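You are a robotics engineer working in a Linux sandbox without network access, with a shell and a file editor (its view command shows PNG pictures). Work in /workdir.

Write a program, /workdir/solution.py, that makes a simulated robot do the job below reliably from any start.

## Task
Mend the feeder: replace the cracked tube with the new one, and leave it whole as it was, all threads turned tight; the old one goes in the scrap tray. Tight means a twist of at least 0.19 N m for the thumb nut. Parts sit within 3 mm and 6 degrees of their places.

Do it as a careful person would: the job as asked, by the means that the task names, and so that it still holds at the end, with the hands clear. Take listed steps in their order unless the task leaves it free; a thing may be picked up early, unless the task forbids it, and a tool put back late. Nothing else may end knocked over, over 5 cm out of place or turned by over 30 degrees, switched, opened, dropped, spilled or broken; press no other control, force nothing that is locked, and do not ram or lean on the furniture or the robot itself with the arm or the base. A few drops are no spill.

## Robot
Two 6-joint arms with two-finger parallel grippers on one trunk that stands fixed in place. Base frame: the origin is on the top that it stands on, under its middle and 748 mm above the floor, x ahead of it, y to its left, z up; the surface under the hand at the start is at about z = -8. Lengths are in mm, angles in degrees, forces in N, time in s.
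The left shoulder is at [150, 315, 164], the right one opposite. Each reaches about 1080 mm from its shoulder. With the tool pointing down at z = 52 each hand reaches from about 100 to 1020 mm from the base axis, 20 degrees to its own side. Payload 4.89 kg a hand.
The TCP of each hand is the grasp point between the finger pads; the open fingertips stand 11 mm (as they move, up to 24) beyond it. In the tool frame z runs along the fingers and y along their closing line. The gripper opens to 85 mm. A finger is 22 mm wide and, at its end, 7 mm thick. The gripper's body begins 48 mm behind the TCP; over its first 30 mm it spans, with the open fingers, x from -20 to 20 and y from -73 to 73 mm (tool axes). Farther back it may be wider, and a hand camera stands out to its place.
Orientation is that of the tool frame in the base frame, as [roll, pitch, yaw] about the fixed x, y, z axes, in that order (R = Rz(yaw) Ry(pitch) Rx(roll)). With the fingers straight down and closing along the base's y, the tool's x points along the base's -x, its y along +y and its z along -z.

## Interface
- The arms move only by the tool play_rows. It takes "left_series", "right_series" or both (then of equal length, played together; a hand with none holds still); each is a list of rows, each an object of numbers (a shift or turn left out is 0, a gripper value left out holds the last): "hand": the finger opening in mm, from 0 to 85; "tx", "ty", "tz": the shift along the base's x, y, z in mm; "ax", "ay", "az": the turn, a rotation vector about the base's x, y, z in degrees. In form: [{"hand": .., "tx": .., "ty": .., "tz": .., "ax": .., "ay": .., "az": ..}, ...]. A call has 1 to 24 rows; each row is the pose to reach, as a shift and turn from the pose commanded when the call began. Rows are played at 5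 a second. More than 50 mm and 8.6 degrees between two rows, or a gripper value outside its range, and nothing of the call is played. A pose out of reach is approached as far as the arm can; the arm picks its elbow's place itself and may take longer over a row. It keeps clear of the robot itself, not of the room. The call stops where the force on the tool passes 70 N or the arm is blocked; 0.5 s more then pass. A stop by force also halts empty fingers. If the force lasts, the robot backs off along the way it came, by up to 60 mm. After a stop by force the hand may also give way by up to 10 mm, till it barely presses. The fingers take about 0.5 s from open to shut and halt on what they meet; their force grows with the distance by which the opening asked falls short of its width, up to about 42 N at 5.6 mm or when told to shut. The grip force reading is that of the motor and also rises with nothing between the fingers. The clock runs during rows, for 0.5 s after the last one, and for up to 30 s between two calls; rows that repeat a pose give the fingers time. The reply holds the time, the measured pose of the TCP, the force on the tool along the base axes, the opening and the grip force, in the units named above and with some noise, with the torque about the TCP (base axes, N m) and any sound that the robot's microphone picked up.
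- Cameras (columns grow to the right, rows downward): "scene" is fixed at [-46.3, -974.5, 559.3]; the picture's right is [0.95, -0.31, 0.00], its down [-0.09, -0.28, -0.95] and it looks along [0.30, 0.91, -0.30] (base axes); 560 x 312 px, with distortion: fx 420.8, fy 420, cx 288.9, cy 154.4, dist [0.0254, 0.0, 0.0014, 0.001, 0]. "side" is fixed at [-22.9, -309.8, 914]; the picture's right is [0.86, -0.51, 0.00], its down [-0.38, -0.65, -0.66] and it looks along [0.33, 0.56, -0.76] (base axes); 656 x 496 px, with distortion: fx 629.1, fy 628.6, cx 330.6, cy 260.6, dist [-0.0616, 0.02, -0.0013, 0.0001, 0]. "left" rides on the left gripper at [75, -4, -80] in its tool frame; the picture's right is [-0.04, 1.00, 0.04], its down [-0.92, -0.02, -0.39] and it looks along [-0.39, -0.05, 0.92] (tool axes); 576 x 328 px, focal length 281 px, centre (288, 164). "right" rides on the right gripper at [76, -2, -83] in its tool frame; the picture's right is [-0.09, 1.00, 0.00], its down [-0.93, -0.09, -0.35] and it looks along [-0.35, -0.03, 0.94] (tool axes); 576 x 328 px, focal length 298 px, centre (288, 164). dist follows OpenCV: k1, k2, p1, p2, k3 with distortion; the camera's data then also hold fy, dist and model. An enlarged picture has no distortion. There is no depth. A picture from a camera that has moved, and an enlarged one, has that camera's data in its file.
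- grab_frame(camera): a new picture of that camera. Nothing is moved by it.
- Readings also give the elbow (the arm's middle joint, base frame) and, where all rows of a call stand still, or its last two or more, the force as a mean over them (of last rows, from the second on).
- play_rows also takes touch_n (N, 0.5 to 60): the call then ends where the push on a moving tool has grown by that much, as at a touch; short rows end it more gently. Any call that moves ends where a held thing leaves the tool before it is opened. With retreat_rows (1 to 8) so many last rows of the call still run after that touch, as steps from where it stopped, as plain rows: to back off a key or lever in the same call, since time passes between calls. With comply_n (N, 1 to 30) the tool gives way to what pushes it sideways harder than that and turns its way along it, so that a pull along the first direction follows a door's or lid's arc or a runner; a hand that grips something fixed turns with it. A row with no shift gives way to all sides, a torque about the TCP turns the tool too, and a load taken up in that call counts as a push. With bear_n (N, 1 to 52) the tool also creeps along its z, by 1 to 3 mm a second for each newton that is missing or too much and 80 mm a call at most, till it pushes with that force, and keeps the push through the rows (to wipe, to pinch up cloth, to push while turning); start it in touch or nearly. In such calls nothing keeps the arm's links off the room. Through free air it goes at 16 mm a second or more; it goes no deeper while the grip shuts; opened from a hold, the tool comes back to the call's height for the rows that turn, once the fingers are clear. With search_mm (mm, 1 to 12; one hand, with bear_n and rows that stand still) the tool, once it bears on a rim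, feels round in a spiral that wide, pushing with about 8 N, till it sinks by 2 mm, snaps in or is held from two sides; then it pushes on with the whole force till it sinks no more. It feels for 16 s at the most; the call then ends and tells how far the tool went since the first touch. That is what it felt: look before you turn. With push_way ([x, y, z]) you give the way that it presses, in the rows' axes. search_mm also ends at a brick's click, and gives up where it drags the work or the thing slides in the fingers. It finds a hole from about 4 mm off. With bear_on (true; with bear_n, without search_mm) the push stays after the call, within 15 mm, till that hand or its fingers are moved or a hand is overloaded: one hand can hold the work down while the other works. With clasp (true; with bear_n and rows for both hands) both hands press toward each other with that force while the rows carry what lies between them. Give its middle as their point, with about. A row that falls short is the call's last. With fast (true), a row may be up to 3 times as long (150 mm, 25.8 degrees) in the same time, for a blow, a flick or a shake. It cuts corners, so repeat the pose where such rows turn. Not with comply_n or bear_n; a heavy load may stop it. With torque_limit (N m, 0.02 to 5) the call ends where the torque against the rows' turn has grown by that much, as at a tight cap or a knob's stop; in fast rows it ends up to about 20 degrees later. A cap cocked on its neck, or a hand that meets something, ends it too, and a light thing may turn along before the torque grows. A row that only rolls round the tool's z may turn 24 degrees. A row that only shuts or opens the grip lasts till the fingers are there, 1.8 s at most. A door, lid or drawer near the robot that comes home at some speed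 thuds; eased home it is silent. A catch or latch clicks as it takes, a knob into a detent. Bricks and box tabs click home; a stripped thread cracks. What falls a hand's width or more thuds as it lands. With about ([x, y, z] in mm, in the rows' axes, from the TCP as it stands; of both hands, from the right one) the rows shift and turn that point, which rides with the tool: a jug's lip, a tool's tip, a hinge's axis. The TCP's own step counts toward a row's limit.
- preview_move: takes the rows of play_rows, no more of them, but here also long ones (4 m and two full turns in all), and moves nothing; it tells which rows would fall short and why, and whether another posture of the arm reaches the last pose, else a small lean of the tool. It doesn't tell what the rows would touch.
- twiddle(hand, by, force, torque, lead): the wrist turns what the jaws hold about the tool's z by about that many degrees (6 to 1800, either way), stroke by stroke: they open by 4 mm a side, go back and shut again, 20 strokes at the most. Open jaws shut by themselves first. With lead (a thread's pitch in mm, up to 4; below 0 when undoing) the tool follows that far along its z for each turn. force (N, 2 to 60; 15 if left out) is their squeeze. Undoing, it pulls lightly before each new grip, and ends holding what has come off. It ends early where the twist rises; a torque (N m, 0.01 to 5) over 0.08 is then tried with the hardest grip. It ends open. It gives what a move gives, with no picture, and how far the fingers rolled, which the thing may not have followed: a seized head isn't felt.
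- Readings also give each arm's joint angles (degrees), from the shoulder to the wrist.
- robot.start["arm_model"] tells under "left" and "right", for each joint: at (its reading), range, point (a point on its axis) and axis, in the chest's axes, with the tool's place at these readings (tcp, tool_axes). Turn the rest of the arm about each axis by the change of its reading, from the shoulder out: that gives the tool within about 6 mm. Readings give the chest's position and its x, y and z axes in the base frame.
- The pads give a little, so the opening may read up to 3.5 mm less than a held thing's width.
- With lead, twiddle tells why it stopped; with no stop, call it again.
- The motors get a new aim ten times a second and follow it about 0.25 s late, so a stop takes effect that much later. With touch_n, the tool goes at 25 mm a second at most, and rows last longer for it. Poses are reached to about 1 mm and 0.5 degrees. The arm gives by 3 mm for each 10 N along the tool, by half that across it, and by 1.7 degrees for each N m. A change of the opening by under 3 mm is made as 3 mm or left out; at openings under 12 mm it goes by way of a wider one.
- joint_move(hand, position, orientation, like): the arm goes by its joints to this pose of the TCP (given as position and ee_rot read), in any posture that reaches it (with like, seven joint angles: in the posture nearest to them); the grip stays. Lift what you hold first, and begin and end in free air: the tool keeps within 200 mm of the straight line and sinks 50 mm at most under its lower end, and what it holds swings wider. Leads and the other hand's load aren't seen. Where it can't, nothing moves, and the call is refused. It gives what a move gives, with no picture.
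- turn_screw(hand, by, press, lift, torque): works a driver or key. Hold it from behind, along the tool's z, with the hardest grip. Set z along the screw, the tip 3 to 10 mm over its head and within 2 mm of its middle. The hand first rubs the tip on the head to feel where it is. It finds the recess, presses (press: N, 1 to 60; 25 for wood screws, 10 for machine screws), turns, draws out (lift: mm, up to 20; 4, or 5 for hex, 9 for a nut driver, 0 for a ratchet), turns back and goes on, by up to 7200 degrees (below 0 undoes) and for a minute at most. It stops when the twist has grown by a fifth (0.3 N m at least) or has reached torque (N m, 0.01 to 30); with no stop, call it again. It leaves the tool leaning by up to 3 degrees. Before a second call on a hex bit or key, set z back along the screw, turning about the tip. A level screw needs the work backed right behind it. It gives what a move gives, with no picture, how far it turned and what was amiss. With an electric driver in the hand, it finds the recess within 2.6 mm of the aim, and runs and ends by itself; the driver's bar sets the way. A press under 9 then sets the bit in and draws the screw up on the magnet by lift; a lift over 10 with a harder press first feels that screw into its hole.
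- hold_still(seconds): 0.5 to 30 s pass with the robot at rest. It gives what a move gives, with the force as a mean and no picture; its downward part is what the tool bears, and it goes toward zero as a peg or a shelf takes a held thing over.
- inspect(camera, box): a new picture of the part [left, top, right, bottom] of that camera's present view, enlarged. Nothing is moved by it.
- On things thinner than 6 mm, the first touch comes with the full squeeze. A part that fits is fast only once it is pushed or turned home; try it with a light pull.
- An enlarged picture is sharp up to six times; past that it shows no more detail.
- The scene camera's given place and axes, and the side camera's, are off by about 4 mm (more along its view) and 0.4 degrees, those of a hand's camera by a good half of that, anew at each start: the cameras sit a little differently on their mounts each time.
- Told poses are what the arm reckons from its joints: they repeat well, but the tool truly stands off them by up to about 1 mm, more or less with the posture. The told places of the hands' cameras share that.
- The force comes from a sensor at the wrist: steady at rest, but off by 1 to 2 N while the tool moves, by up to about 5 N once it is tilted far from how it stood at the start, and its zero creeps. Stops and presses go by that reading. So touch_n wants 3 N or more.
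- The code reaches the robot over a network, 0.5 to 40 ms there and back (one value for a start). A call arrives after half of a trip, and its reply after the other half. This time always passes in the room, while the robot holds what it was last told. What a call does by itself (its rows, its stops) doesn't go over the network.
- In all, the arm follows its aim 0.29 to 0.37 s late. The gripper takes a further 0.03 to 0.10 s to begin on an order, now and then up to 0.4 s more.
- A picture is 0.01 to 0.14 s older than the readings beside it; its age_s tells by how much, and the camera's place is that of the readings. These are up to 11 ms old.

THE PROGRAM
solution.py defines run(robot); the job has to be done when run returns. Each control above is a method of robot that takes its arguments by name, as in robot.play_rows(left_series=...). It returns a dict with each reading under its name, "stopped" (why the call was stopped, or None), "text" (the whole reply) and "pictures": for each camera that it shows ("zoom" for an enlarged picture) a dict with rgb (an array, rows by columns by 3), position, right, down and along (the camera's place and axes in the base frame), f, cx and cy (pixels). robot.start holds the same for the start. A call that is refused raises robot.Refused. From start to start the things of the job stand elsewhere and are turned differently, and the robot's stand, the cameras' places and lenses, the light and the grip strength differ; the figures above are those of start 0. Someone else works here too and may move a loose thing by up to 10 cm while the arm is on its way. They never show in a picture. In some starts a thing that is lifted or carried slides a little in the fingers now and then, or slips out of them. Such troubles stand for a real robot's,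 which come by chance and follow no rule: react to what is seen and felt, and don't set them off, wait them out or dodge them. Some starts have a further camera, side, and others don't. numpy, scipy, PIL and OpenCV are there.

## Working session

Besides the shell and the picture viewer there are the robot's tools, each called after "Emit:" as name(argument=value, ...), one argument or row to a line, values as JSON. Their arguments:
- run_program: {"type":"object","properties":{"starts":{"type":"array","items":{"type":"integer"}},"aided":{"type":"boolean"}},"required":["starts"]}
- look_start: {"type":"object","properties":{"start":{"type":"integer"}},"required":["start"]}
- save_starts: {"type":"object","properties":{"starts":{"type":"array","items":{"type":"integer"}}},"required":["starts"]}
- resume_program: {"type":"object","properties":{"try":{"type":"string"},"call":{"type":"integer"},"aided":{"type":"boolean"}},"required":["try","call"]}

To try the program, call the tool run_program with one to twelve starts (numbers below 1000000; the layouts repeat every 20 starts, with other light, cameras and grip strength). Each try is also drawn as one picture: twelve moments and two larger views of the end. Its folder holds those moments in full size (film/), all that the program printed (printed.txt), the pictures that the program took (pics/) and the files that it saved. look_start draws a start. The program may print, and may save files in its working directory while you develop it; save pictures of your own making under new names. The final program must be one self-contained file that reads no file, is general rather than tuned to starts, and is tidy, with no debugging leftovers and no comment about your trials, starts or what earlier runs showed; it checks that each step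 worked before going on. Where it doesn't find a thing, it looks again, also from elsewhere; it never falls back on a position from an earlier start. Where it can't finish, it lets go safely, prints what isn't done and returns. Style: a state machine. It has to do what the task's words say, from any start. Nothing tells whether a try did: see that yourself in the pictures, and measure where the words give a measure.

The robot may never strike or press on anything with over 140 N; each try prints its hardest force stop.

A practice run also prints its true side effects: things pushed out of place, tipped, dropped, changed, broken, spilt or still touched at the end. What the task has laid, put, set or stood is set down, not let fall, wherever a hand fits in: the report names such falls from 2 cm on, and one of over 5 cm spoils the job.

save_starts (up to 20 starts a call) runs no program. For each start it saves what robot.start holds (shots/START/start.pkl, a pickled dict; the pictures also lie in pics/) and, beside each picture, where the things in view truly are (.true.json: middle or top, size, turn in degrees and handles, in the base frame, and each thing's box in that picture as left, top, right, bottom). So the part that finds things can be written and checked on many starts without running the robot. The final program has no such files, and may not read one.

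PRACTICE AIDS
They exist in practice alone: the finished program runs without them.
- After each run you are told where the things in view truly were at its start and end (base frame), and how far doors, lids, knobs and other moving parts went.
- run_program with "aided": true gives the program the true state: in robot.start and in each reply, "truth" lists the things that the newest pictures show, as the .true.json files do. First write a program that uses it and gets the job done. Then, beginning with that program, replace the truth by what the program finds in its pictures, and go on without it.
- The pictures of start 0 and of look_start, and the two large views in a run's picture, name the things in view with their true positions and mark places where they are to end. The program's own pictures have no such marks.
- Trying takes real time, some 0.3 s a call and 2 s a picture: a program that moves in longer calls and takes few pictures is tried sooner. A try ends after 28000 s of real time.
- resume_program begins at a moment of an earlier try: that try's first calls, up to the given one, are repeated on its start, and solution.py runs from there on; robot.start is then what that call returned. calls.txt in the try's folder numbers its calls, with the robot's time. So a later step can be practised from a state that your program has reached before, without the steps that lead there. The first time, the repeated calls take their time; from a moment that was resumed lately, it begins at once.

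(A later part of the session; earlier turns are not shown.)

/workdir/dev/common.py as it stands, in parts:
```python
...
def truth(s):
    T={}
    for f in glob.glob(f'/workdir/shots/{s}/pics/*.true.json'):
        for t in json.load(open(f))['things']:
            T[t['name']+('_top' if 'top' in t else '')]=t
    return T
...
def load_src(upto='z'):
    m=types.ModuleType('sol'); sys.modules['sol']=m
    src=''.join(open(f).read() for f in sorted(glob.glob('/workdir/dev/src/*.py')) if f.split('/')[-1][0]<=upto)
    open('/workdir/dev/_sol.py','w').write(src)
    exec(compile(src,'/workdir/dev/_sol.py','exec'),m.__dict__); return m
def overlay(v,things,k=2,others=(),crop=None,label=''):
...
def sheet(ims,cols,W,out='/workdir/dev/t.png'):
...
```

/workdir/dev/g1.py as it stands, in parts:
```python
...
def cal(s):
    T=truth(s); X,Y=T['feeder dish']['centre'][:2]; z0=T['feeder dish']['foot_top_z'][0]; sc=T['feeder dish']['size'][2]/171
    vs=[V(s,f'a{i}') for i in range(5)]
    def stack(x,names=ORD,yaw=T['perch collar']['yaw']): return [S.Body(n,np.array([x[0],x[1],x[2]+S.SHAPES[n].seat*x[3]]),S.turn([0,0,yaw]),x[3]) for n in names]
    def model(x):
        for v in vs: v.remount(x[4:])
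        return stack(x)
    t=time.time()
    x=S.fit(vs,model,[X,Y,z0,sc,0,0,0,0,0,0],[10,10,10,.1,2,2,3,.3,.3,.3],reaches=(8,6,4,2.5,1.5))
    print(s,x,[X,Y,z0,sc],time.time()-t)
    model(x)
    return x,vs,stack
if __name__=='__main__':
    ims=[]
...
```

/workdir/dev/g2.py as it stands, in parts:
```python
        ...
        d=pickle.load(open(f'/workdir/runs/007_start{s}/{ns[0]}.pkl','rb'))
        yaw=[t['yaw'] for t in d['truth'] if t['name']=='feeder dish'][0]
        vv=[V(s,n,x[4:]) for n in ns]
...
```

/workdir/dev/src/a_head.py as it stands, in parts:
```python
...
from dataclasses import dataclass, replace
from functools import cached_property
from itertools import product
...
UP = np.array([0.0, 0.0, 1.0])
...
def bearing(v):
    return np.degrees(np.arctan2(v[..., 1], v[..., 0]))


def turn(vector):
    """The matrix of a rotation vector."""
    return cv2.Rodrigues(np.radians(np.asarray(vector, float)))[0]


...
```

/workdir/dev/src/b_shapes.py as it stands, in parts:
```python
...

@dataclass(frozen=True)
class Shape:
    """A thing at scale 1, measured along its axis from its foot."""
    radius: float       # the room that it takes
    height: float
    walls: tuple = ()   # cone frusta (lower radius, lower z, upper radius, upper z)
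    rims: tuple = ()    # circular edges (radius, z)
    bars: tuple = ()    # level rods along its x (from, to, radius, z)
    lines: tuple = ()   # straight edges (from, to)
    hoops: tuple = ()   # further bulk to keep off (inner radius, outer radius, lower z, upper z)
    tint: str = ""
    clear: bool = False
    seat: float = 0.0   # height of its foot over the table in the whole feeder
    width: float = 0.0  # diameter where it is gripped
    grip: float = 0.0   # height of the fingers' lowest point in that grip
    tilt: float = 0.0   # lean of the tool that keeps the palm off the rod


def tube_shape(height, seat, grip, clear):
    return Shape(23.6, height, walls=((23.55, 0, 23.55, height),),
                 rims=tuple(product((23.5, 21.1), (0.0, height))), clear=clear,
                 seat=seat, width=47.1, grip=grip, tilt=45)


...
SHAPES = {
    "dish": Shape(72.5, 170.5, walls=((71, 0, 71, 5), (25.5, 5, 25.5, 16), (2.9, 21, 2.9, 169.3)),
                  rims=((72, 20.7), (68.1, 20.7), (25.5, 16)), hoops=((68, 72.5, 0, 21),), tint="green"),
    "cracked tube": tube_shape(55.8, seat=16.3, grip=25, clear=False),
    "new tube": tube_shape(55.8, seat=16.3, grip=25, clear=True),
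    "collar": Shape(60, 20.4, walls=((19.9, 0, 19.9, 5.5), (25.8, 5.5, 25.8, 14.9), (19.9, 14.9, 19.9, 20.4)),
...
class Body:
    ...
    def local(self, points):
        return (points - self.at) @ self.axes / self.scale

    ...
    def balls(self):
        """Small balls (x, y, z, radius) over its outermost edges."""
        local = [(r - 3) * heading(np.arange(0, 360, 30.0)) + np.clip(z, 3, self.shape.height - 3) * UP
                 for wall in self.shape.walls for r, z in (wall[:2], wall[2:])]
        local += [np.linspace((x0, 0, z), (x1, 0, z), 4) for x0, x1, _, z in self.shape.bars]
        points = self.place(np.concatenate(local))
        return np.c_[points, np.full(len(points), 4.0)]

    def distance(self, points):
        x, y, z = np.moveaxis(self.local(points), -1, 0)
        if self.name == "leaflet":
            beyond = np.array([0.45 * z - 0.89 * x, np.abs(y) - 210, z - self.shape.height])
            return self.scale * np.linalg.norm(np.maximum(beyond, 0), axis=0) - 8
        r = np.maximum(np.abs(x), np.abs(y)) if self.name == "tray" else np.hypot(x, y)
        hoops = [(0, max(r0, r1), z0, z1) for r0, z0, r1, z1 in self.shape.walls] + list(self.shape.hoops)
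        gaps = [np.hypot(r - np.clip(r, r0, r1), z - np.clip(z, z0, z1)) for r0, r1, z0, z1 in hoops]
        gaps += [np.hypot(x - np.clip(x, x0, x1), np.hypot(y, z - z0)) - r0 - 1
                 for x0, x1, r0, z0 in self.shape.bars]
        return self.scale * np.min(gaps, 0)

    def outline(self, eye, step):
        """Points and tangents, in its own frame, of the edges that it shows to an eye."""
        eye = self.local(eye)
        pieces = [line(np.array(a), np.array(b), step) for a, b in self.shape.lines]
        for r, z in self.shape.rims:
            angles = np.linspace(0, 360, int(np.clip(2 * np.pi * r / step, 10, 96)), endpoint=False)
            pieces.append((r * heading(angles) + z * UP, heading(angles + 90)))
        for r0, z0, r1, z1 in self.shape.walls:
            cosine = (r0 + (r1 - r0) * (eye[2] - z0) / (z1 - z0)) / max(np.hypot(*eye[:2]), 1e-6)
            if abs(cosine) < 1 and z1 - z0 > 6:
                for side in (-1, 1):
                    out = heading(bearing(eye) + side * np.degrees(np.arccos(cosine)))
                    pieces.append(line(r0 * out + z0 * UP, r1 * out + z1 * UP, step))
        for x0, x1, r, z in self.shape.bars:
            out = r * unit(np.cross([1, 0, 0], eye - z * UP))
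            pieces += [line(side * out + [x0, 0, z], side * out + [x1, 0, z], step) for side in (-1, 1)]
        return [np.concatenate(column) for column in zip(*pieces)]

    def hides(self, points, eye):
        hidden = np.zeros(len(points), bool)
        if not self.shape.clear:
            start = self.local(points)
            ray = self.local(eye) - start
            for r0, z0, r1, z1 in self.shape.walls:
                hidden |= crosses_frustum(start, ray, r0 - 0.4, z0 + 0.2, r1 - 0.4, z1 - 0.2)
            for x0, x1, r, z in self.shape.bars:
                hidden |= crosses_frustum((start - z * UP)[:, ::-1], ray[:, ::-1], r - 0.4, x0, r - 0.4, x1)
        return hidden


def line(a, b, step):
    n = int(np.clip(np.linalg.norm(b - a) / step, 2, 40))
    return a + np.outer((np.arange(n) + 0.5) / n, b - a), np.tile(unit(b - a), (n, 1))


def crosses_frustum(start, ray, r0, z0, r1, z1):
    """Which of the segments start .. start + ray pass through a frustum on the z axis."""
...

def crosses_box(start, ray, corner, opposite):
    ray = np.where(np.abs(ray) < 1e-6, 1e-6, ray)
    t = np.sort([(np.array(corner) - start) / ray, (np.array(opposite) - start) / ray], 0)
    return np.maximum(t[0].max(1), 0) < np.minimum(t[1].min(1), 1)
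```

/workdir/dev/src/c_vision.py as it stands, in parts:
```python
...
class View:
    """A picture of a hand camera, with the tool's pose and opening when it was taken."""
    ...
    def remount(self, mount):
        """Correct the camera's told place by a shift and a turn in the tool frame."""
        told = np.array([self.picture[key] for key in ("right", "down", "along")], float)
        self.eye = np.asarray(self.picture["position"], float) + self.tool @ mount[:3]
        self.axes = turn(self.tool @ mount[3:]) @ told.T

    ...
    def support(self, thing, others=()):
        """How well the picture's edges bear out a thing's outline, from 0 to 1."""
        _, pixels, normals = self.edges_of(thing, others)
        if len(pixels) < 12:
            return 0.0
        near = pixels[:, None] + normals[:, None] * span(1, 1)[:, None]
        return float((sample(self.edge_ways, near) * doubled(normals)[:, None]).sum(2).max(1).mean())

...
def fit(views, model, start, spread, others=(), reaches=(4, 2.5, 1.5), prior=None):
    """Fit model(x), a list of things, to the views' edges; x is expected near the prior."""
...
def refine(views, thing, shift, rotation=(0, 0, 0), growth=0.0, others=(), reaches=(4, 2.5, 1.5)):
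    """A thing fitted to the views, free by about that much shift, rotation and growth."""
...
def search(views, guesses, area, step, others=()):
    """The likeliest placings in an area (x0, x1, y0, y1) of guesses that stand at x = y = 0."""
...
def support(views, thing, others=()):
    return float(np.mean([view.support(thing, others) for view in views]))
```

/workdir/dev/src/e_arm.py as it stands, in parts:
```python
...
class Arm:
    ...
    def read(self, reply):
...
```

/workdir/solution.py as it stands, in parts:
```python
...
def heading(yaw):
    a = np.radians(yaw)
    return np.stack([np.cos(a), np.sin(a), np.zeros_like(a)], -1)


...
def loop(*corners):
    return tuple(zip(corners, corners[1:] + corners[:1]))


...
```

View /workdir/dev/t.png

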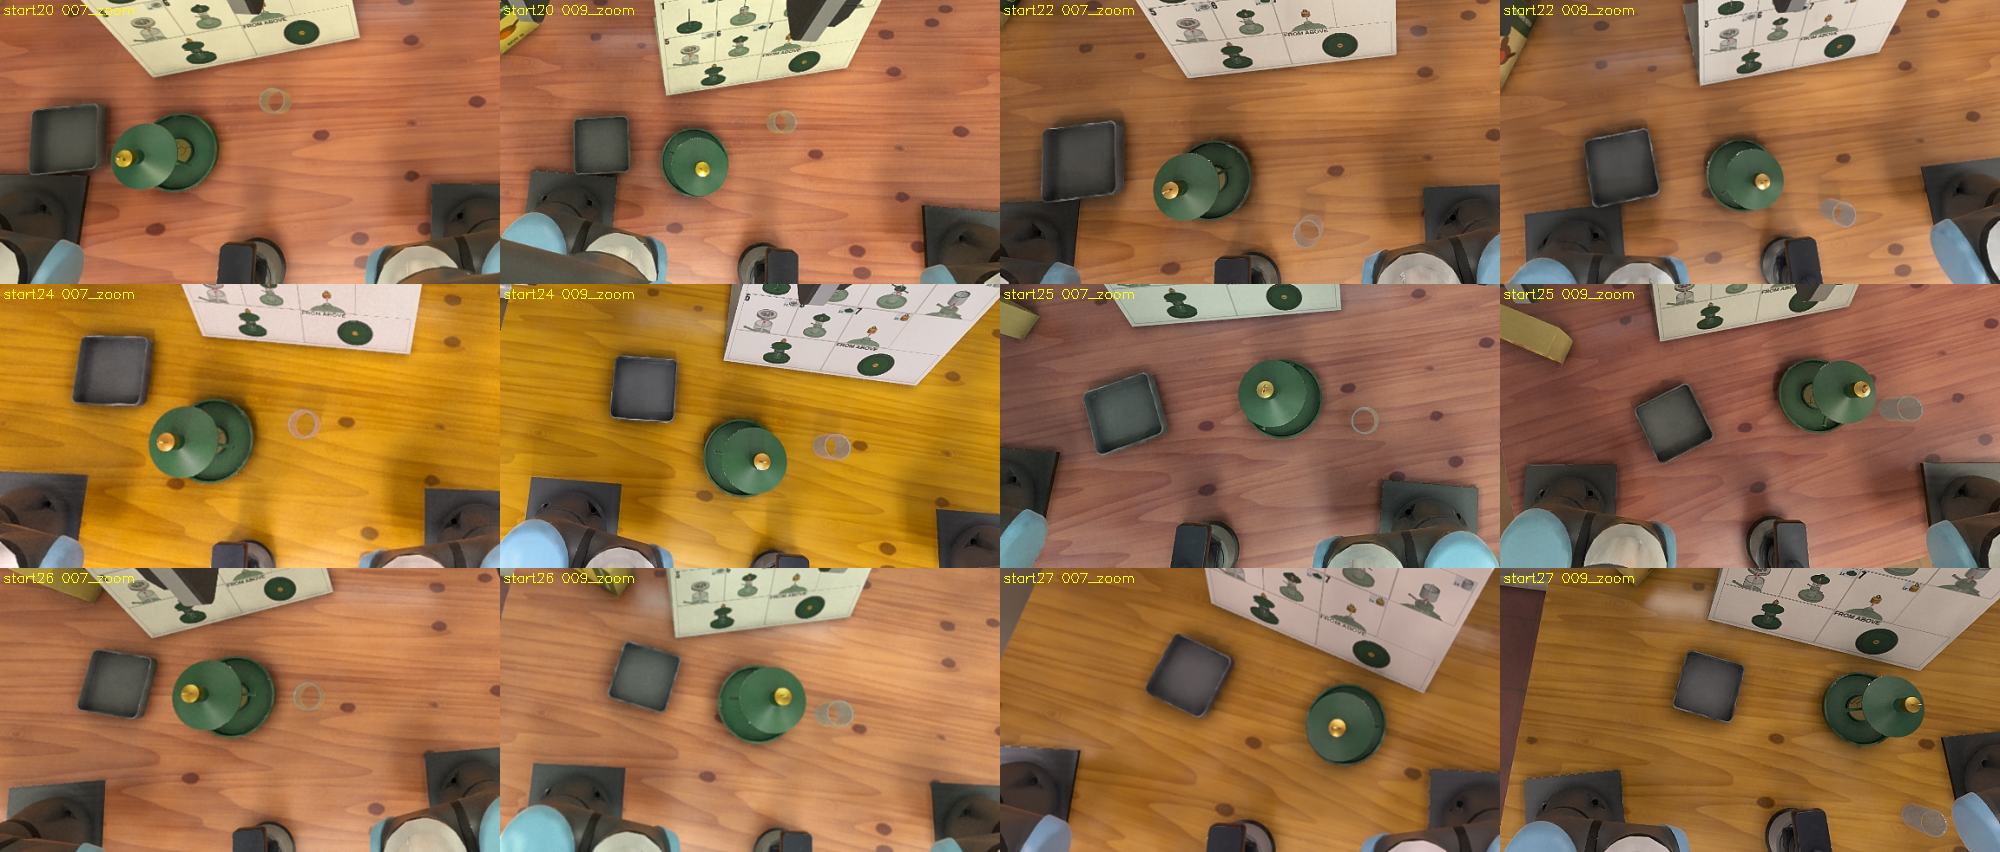

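```bash
cd /workdir/dev && python3 - <<'EOF'
import re
p='src/a_head.py'; s=open(p).read()
s=s.replace("from functools import cached_property","from functools import cached_property, lru_cache")
open(p,'w').write(s)
p='src/b_shapes.py'; s=open(p).read()
s=s.replace("""    rims: tuple = ()    # circular""","""    panes: tuple = ()   # the same, but clear
    rims: tuple = ()    # circular""")
s=s.replace("""    clear: bool = False
""","")
s=s.replace('''    return Shape(23.6, height, walls=((23.55, 0, 23.55, height),),
                 rims=tuple(product((23.5, 21.1), (0.0, height))), clear=clear,
                 seat=seat, width=47.1, grip=grip, tilt=45)''','''    side = ((23.55, 0, 23.55, height),)
    return Shape(23.6, height, walls=() if clear else side, panes=side if clear else (),
                 rims=tuple(product((23.5, 21.1), (0.0, height))), seat=seat, width=47.1, grip=grip, tilt=45)''')
s=s.replace('''

@dataclass(frozen=True)
class Body:
    """A thing with its foot's place, its axes (as columns) and its scale."""
    name: str
    at: np.ndarray
    axes: np.ndarray
    scale: float

    @property
    def shape(self):
        return SHAPES[self.name]
''','''

@lru_cache(maxsize=None)
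def piled(names):
    """The shape of these parts of the feeder, each at its seat."""
    parts = [SHAPES[name] for name in names]
    heights = {"walls": (0, 1, 0, 1), "panes": (0, 1, 0, 1), "rims": (0, 1),
               "bars": (0, 0, 0, 1), "hoops": (0, 0, 1, 1)}
    fields = {field: tuple(tuple(np.add(item, np.multiply(where, part.seat)))
                           for part in parts for item in getattr(part, field))
              for field, where in heights.items()}
    return Shape(SHAPES["dish"].radius, max((part.seat + part.height for part in parts), default=0),
                 tint="green", **fields)


@dataclass(frozen=True, eq=False)
class Body:
    """A thing with its foot's place, its axes (as columns) and its scale."""
    name: str
    at: np.ndarray
    axes: np.ndarray
    scale: float
    parts: tuple = ()   # what the feeder consists of at present

    @property
    def shape(self):
        return piled(self.parts) if self.name == "feeder" else SHAPES[self.name]

    @property
    def yaw(self):
        return bearing(self.axes[:, 0])
''')
s=s.replace("for wall in self.shape.walls for r, z","for wall in self.shape.walls + self.shape.panes for r, z")
s=s.replace("        hoops = [(0, max(r0, r1), z0, z1) for r0, z0, r1, z1 in self.shape.walls] + list(self.shape.hoops)\n","        hoops = [(0, max(r0, r1), z0, z1) for r0, z0, r1, z1 in self.shape.walls + self.shape.panes]\n        hoops += self.shape.hoops\n")
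s=s.replace("""        for r0, z0, r1, z1 in self.shape.walls:
            cosine""","""        for r0, z0, r1, z1 in self.shape.walls + self.shape.panes:
            cosine""")
a=s.index("    def hides("); b=s.index("def line(a, b")
s=s[:a]+'''    def hides(self, points, eye):
        hidden = np.zeros(len(points), bool)
        start = self.local(points)
        ray = self.local(eye) - start
        for r0, z0, r1, z1 in self.shape.walls:
            hidden |= crosses_frustum(start, ray, r0 - 0.4, z0 + 0.2, r1 - 0.4, z1 - 0.2)
        for x0, x1, r, z in self.shape.bars:
            hidden |= crosses_frustum((start - z * UP)[:, ::-1], ray[:, ::-1], r - 0.4, x0, r - 0.4, x1)
        return hidden


def standing(name, place, yaw, scale, parts=()):
    return Body(name, np.array(place, float), turn([0, 0, yaw]), scale, parts)


'''+s[b:]
s=s[:s.index("def crosses_box")]
open(p,'w').write(s)
EOF
cat > g4.py <<'EOF'
from common import *
import time
S=load_src(); np.set_printoptions(precision=1,suppress=True,linewidth=170)
STARTS=(20,22,24,25,26,27,30,31,33,35,37,38)
def views(s,kind='area'):
    d=pickle.load(open(f'/workdir/runs/009_start{s}/survey.pkl','rb'))
    return [S.View(*d[side,kind],np.zeros(6)) for side in('right','left')]
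def tr(s):
    T=truth(s%20); T.update(pickle.load(open(f'/workdir/runs/009_start{s}/truth.pkl','rb'))); return T
AREA=(-20,460,-460,500)
def feeder(vs):
    c=S.search(vs,[S.standing('feeder',(0,0,0),0,sc,S.FOUND_ORDER) for sc in (1,1.1)],AREA,8)[:3]
    def reg(f):
        def model(x):
            for v,m in zip(vs,x[4:].reshape(2,6)): v.remount(m)
            return [S.replace(f,at=x[:3],scale=x[3])]
        x=S.fit(vs,model,[*f.at,f.scale]+[0]*12,[10,10,6,.1]+[2,2,3,.3,.3,.3]*2,reaches=(7,5,4,2.5,1.5))
        g=model(x)[0]
        return S.support(vs,g),g,x
    r=[reg(f) for f in c[::-1]][::-1]
    return r
if __name__=='__main__':
    out={}
    for s in STARTS:
        vs=views(s); T=tr(s); t=time.time()
        r=feeder(vs)
        print(s,[round(q[0],2) for q in r],r[0][1].at,round(r[0][1].scale,3),T['feeder dish']['centre'][:2],T['feeder dish']['foot_top_z'][0],round(T['feeder dish']['size'][2]/170.7,3),round(time.time()-t,1))
        out[s]=r[0][2]
    pickle.dump(out,open('reg.pkl','wb'))
EOF
python3 g4.py
```

```text
20 [0.86, 0.25, 0.34] [208.6 156.6  -3.2] 0.998 [209.0, 158.0] -8.0 1.002 0.9
22 [0.82, 0.36, 0.25] [189.9  71.7  -1.6] 1.005 [188.0, 71.0] -2.0 1.002 0.9
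24 [0.82, 0.27, 0.29] [231.9  80.5  -0.5] 1.096 [233.0, 80.0] -1.0 1.09 0.9
25 [0.86, 0.31, 0.37] [ 303.4 -104.5   -1.7] 1.104 [303.0, -107.0] -9.0 1.107 0.9
26 [0.84, 0.3, 0.31] [302.   55.6   0.7] 1.149 [305.0, 54.0] -2.0 1.148 0.9
27 [0.86, 0.3, 0.2] [ 233.  -164.     0.2] 1.014 [232.0, -166.0] -6.0 1.013 0.9
30 [0.88, 0.24, 0.23] [194.4 265.7  -1.3] 1.012 [194.0, 263.0] -4.0 1.008 0.9
31 [0.86, 0.39, 0.22] [347.7 -61.6  -1.6] 1.069 [346.0, -65.0] -2.0 1.066 0.9
33 [0.8, 0.31, 0.23] [221.3  91.    0.5] 0.999 [225.0, 90.0] -6.0 1.002 0.9
35 [0.85, 0.34, 0.26] [300.5 149.2  -2. ] 1.006 [302.0, 149.0] -8.0 1.008 0.9
37 [0.85, 0.34, 0.23] [ 249.5 -161.2   -1.1] 1.063 [251.0, -163.0] -4.0 1.066 0.9
38 [0.85, 0.29, 0.23] [221.7 150.2   1.5] 1.118 [218.0, 151.0] -6.0 1.131 0.9
```

```bash
cd /workdir/dev && cat > g5.py <<'EOF'
from g4 import *
REG=pickle.load(open('reg.pkl','rb'))
def rv(s,kind='area'):
    vs=views(s,kind); x=REG[s]
    for v,m in zip(vs,x[4:].reshape(2,6)): v.remount(m)
    return vs,S.standing('feeder',x[:3],0,x[3],S.FOUND_ORDER)
if __name__=='__main__':
  ims=[]
  for s in STARTS:
    vs,F=rv(s); T=tr(s); z=F.at[2]; t=time.time(); full,_=rv(s,'full')
    c=S.search(full,[S.standing('leaflet',(0,0,z),yaw,sc) for yaw in range(-30,31,5) for sc in (.97,1.03,1.09)],(330,570,-300,300),12,[F])[:3]
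    L=[S.refine(full+vs,g,(15,15,0),(0,0,5),.05,[F],(7,5,4,2.5,1.5)) for g in c]
    ls=[S.support(full,g,[F]) for g in L]; L=L[np.argmax(ls)]
    print(s,'L',np.round(ls,2)*10,L.at,round(L.yaw),round(L.scale,2),T['leaflet']['centre'][:2],T['leaflet']['yaw']+90,round(T['leaflet']['size'][0]/414,2),round(time.time()-t,1)); t=time.time()
    c=S.search(vs,[S.standing('tray',(0,0,z),yaw,sc) for yaw in range(0,90,10) for sc in (1,1.12)],(160,520,-360,600),8,[F])[:4]
    Y=[S.refine(vs,g,(8,8,0),(0,0,8),.08,[F],(7,5,4,2.5,1.5)) for g in c]
    ys=[S.support(vs,g,[F]) for g in Y]; Y=Y[np.argmax(ys)]
    print('   T',np.round(ys,2)*10,Y.at,round(Y.yaw),round(Y.scale,2),T['scrap tray_top']['top'][:2],T['scrap tray_top']['yaw']%90,round(T['scrap tray_top']['size'][0]/108,2),round(time.time()-t,1)); t=time.time()
    c=S.search(vs,[S.standing('new tube',(0,0,z),0,F.scale)],AREA,4,[F])[:5]
    N=[S.refine(vs,g,(4,4,0),others=[F],reaches=(2.5,1.5)) for g in c]
    ns=[S.support(vs,g,[F]) for g in N]; N=N[np.argmax(ns)]
    print('   N',np.round(ns,2)*10,N.at,T['new tube']['centre'][:2],round(time.time()-t,1))
    if s in(20,25,27,30): ims+=[overlay(full[0],[F,L,Y,N],2),overlay(vs[1],[F,L,Y,N],2)]
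  sheet(ims,2,900)
EOF
python3 g5.py
```

```text
20 L [8.1 8.9 4.8] [397.2  29.5  -3.2] 12 1.0 [489.0, 49.0] 13.0 1.0 1.5
   T [7.8 4.7 4.7 2.8] [228.6 358.1  -3.2] 7 1.0 [228.0, 362.0] 8.0 1.0 2.1
   N [7.3 5.6 4.5 4.2 2.5] [306.6 -20.1  -3.2] [308.0, -21.0] 0.3
22 L [7.9 4.3 4.1] [404.1 -72.9  -1.6] 5 1.0 [498.0, -67.0] 5.0 1.01 1.5
   T [8.1 4.6 2.2 4.7] [232.2 312.5  -1.6] 5 1.12 [231.0, 313.0] 5.0 1.12 2.0
   N [7.3 4.9 4.3 2.9 2.7] [  96.6 -109.1   -1.6] [95.0, -111.0] 0.3
24 L [8.1 6.9 5.4] [426.  -83.2  -0.5] -3 1.02 [522.0, -90.0] -4.0 1.01 1.5
   T [8.2 4.3 2.7 3. ] [359.9 292.3  -0.5] 0 1.14 [362.0, 292.0] 0.0 1.13 2.0
   N [8.6 5.2 2.8 4.5 3.9] [267.9 -96.5  -0.5] [269.0, -98.0] 0.3
25 L [9.1 4.3 4.5] [467.6  12.8  -1.7] 10 1.06 [567.0, 29.0] 10.0 1.07 1.5
   T [8.1 4.7 4.  4.1] [247.7 200.5  -1.7] 25 1.08 [247.0, 201.0] 25.0 1.08 2.0
   N [7.4 4.7 5.7 2.9 2.9] [ 273.  -270.7   -1.7] [273.0, -274.0] 0.2
26 L [8.4 5.2 3.9] [477.4  37.3   0.7] 10 0.97 [570.0, 53.0] 10.0 0.97 1.5
   T [7.9 3.7 3.7 2.5] [347.5 294.4   0.7] 76 1.06 [351.0, 295.0] 76.0 1.06 2.2
   N [6.3 3.6 4.6 2.7 2.4] [ 287.7 -100.9    0.7] [291.0, -103.0] 0.3
27 L [7.8 4.9 4.6] [373.6 -94.8   0.2] -20 1.08 [470.0, -133.0] -20.0 1.08 1.5
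   T [8.1 4.5 3.5 4.3] [306.7 131.6   0.2] 68 1.02 [307.0, 130.0] 68.0 1.01 2.0
   N [5.5 5.1 4.9 4.3 3.7] [ 360.6 -212.7    0.2] [18.0, -237.0] 0.2
30 L [7.6 5.5 3.6] [414.4 121.7  -1.3] -4 1.09 [516.0, 112.0] -4.0 1.08 1.3
   T [8.  5.1 3.9 4.4] [264.7 468.4  -1.3] 84 1.15 [265.0, 467.0] 83.0 1.15 2.0
   N [7.2 5.9 5.8 4.8 0.3] [182.7  26.8  -1.3] [183.0, 24.0] 0.2
31 L [8.3 6.4 3.7] [471.7  43.6  -1.6] 18 1.03 [568.0, 64.0] 17.0 1.07 1.4
   T [8.1 4.9 5.5 3.7] [279.2 202.7  -1.6] 18 1.08 [279.0, 198.0] 18.0 1.07 2.0
   N [8.1 2.4 5.2 1.1 3.7] [ 247.9 -272.    -1.6] [246.0, -275.0] 0.2
33 L [8.6 5.6 3.2] [476.4  53.    0.5] 0 1.01 [578.0, 54.0] 0.0 1.01 1.5
   T [8.1 4.9 3.5 2.2] [337.5 356.6   0.5] 65 1.06 [341.0, 359.0] 66.0 1.06 2.2
   N [8.6 3.  5.5 2.9 2.6] [367.3  35.1   0.5] [372.0, 34.0] 0.2
35 L [9.4 6.1 4.1] [471.3 167.   -2. ] -2 1.04 [572.0, 164.0] -2.0 1.04 1.5
   T [7.9 5.  2.8 3.5] [315.  481.4  -2. ] 77 1.1 [318.0, 486.0] 76.0 1.11 2.1
   N [7.5 4.9 2.7 2.6 2.5] [228.7 -24.4  -2. ] [229.0, -25.0] 0.3
37 L [8.2 6.8 7.3] [ 472.7 -227.    -1.1] 6 0.99 [570.0, -223.0] 6.0 1.0 1.6
   T [7.9 4.6 5.7 2.3] [352.7 131.8  -1.1] 16 1.08 [357.0, 131.0] 16.0 1.08 2.3
   N [7.5 4.  2.7 2.3 2.8] [  92.  -211.    -1.1] [92.0, -212.0] 0.3
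38 L [7.6 7.  6. ] [421.6 144.7   1.5] 2 1.08 [517.0, 161.0] 3.0 1.04 1.6
   T [7.7 4.3 3.6 4.6] [286.5 371.5   1.5] 9 1.09 [284.0, 377.0] 9.0 1.11 2.2
   N [6.2 5.9 5.6 5.4 2.6] [213.  -48.5   1.5] [210.0, -50.0] 0.3
```

View /workdir/dev/t.png

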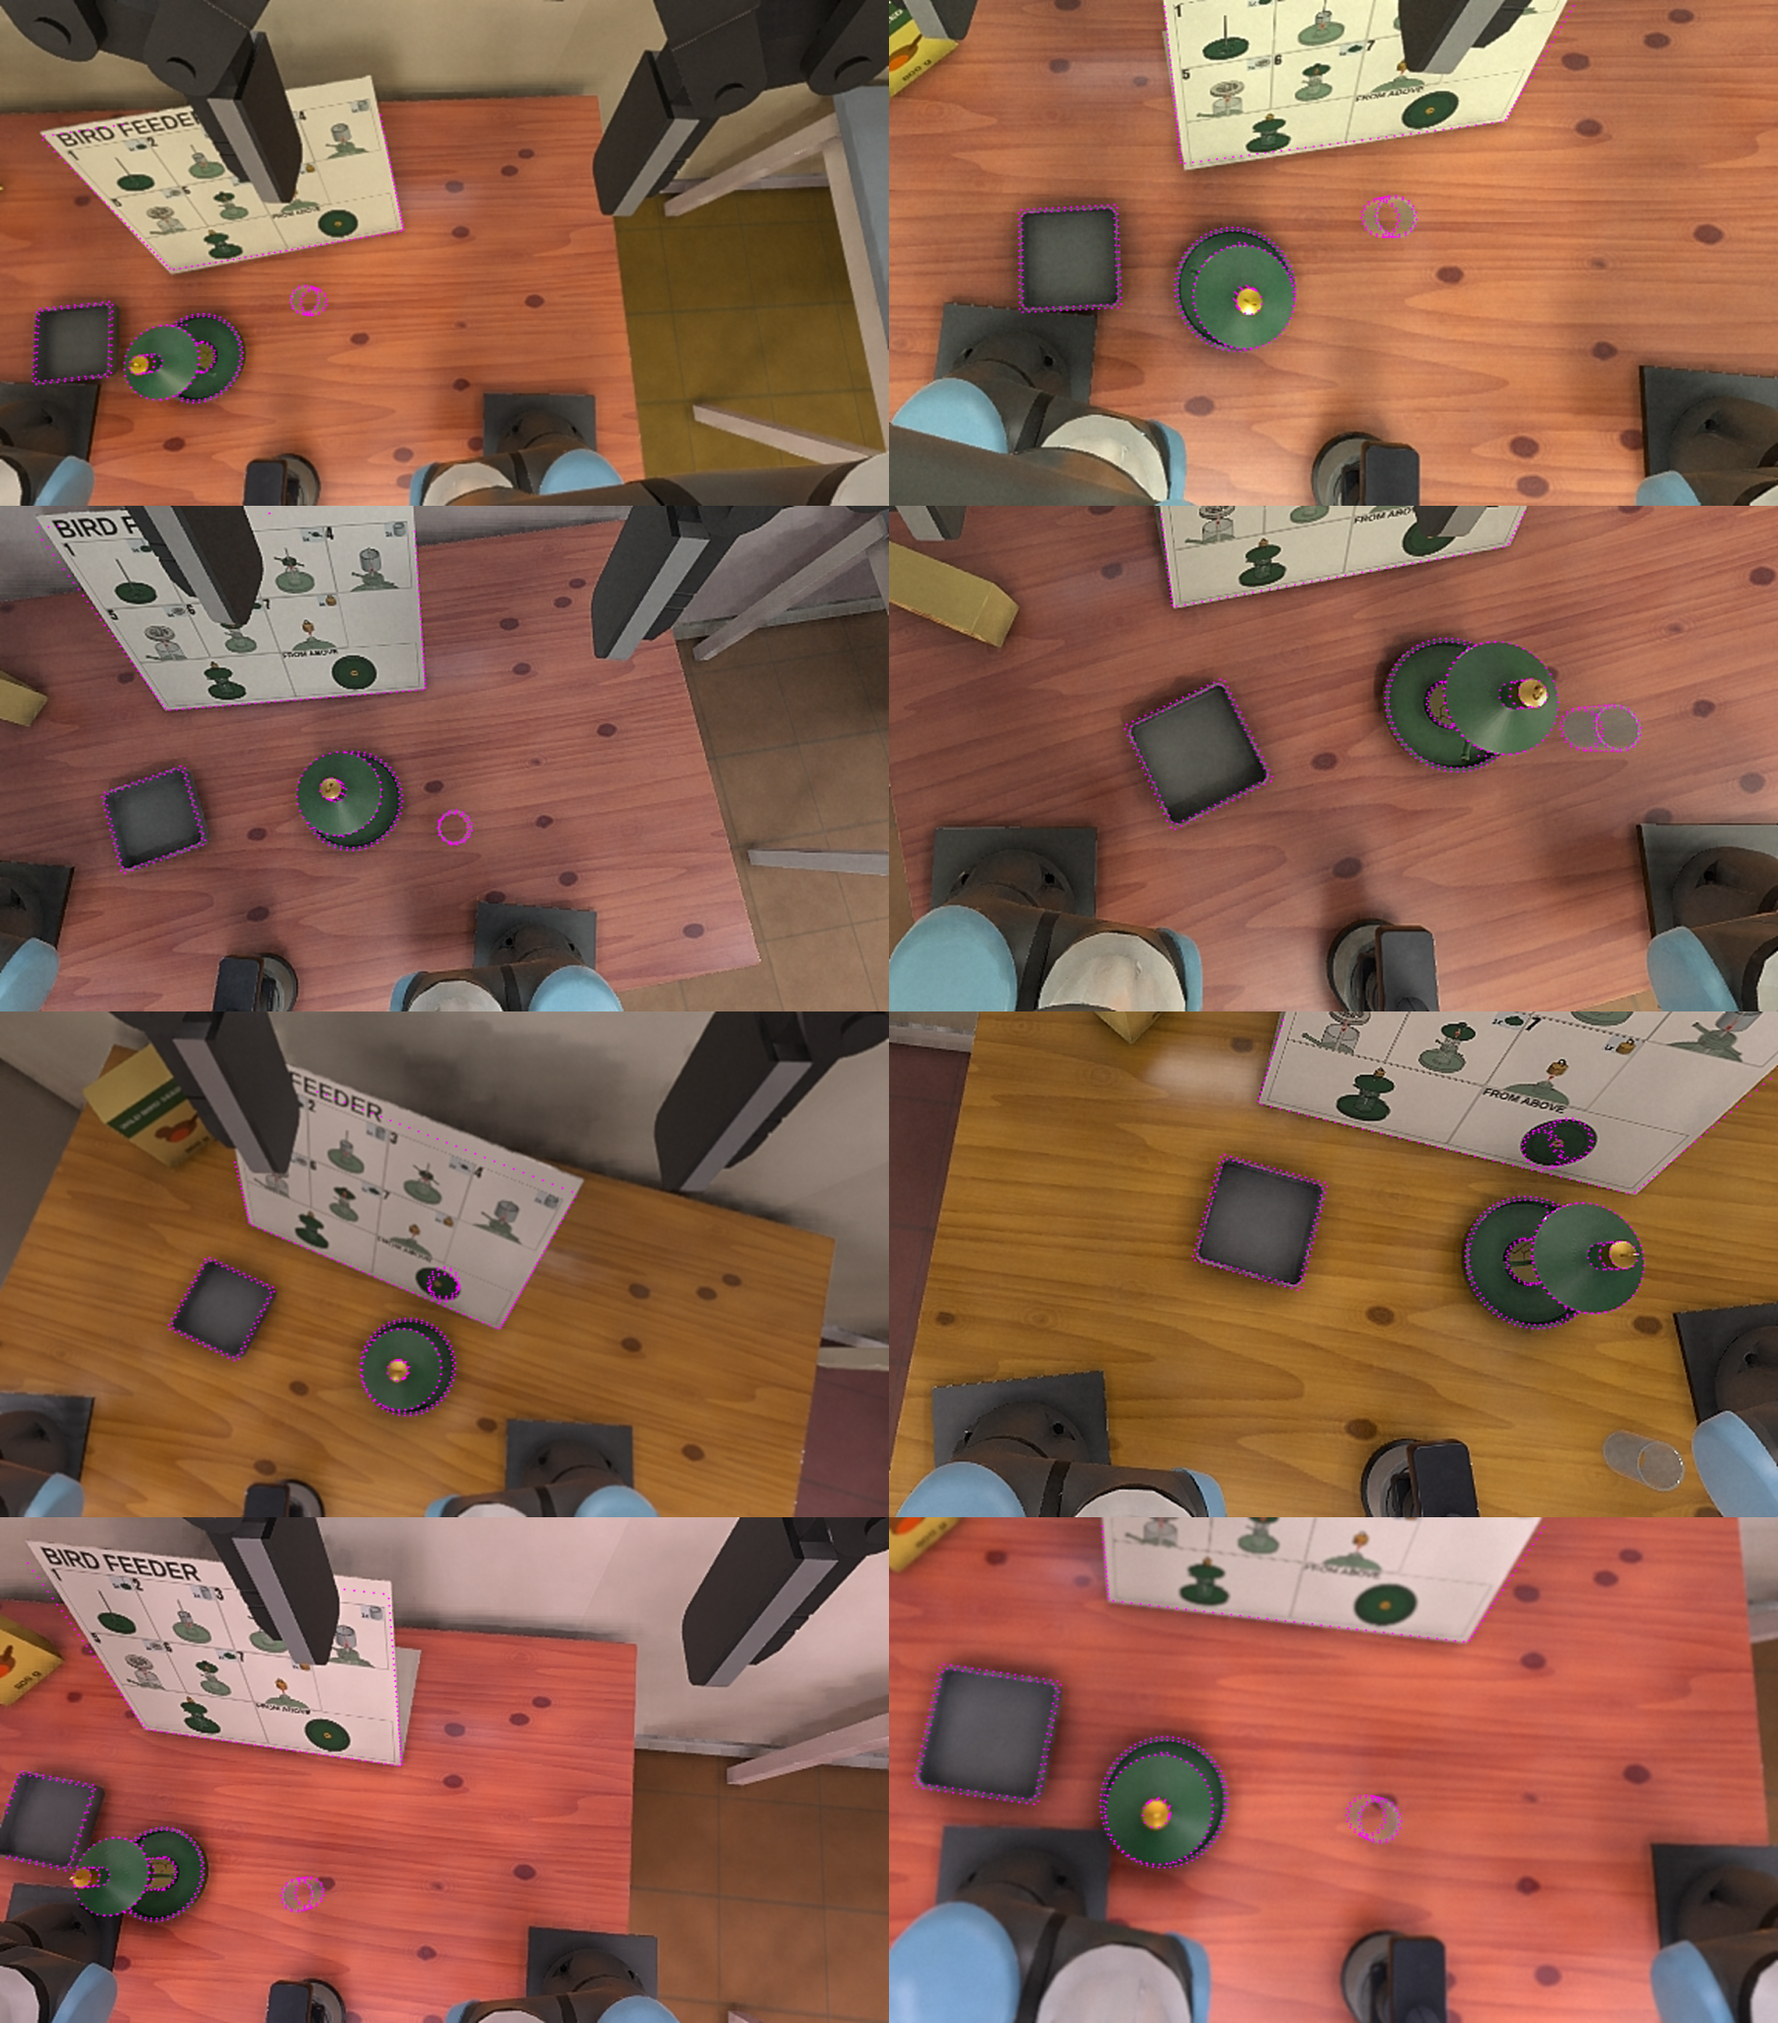

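```bash
cd /workdir/dev && df -h /workdir | tail -1 && grep -n "a%d\|a{" -B6 -A3 ../runs/007_start12/solution.py | tail -22; cat > g6.py <<'EOF'
from g5 import *
for s in (20,22,24,26,27,30,33,35):
    vs,F=rv(s); full,_=rv(s,'full'); T=tr(s); L=T['leaflet']; yaw=L['yaw']+90; sc=L['size'][0]/414
    at=np.array([*L['centre'][:2],L['foot_top_z'][0]])-S.heading(np.array(yaw))*L['size'][1]/2
    sc_=[]
    for xt in range(100,150,4):
        S.SHAPES['leaflet']=S.replace(S.SHAPES['leaflet'],lines=S.loop((0,207,2),(0,-207,2),(xt,-207,262),(xt,207,262)))
        g=S.refine(full,S.standing('leaflet',at,yaw,sc),(2,2,2),(0,0,.5),0,[F],(3,2.5,1.5))
        sc_.append(S.support(full,g))
    print(s,100+4*np.argmax(sc_),round(max(sc_),2))
EOF
python3 g6.py
```

```text
/dev/vda        252G  1.8G   80G   3% /
20 144 0.98
22 144 0.96
24 148 0.97
26 148 0.97
27 148 0.97
30 148 0.96
33 148 0.97
35 144 0.97
```

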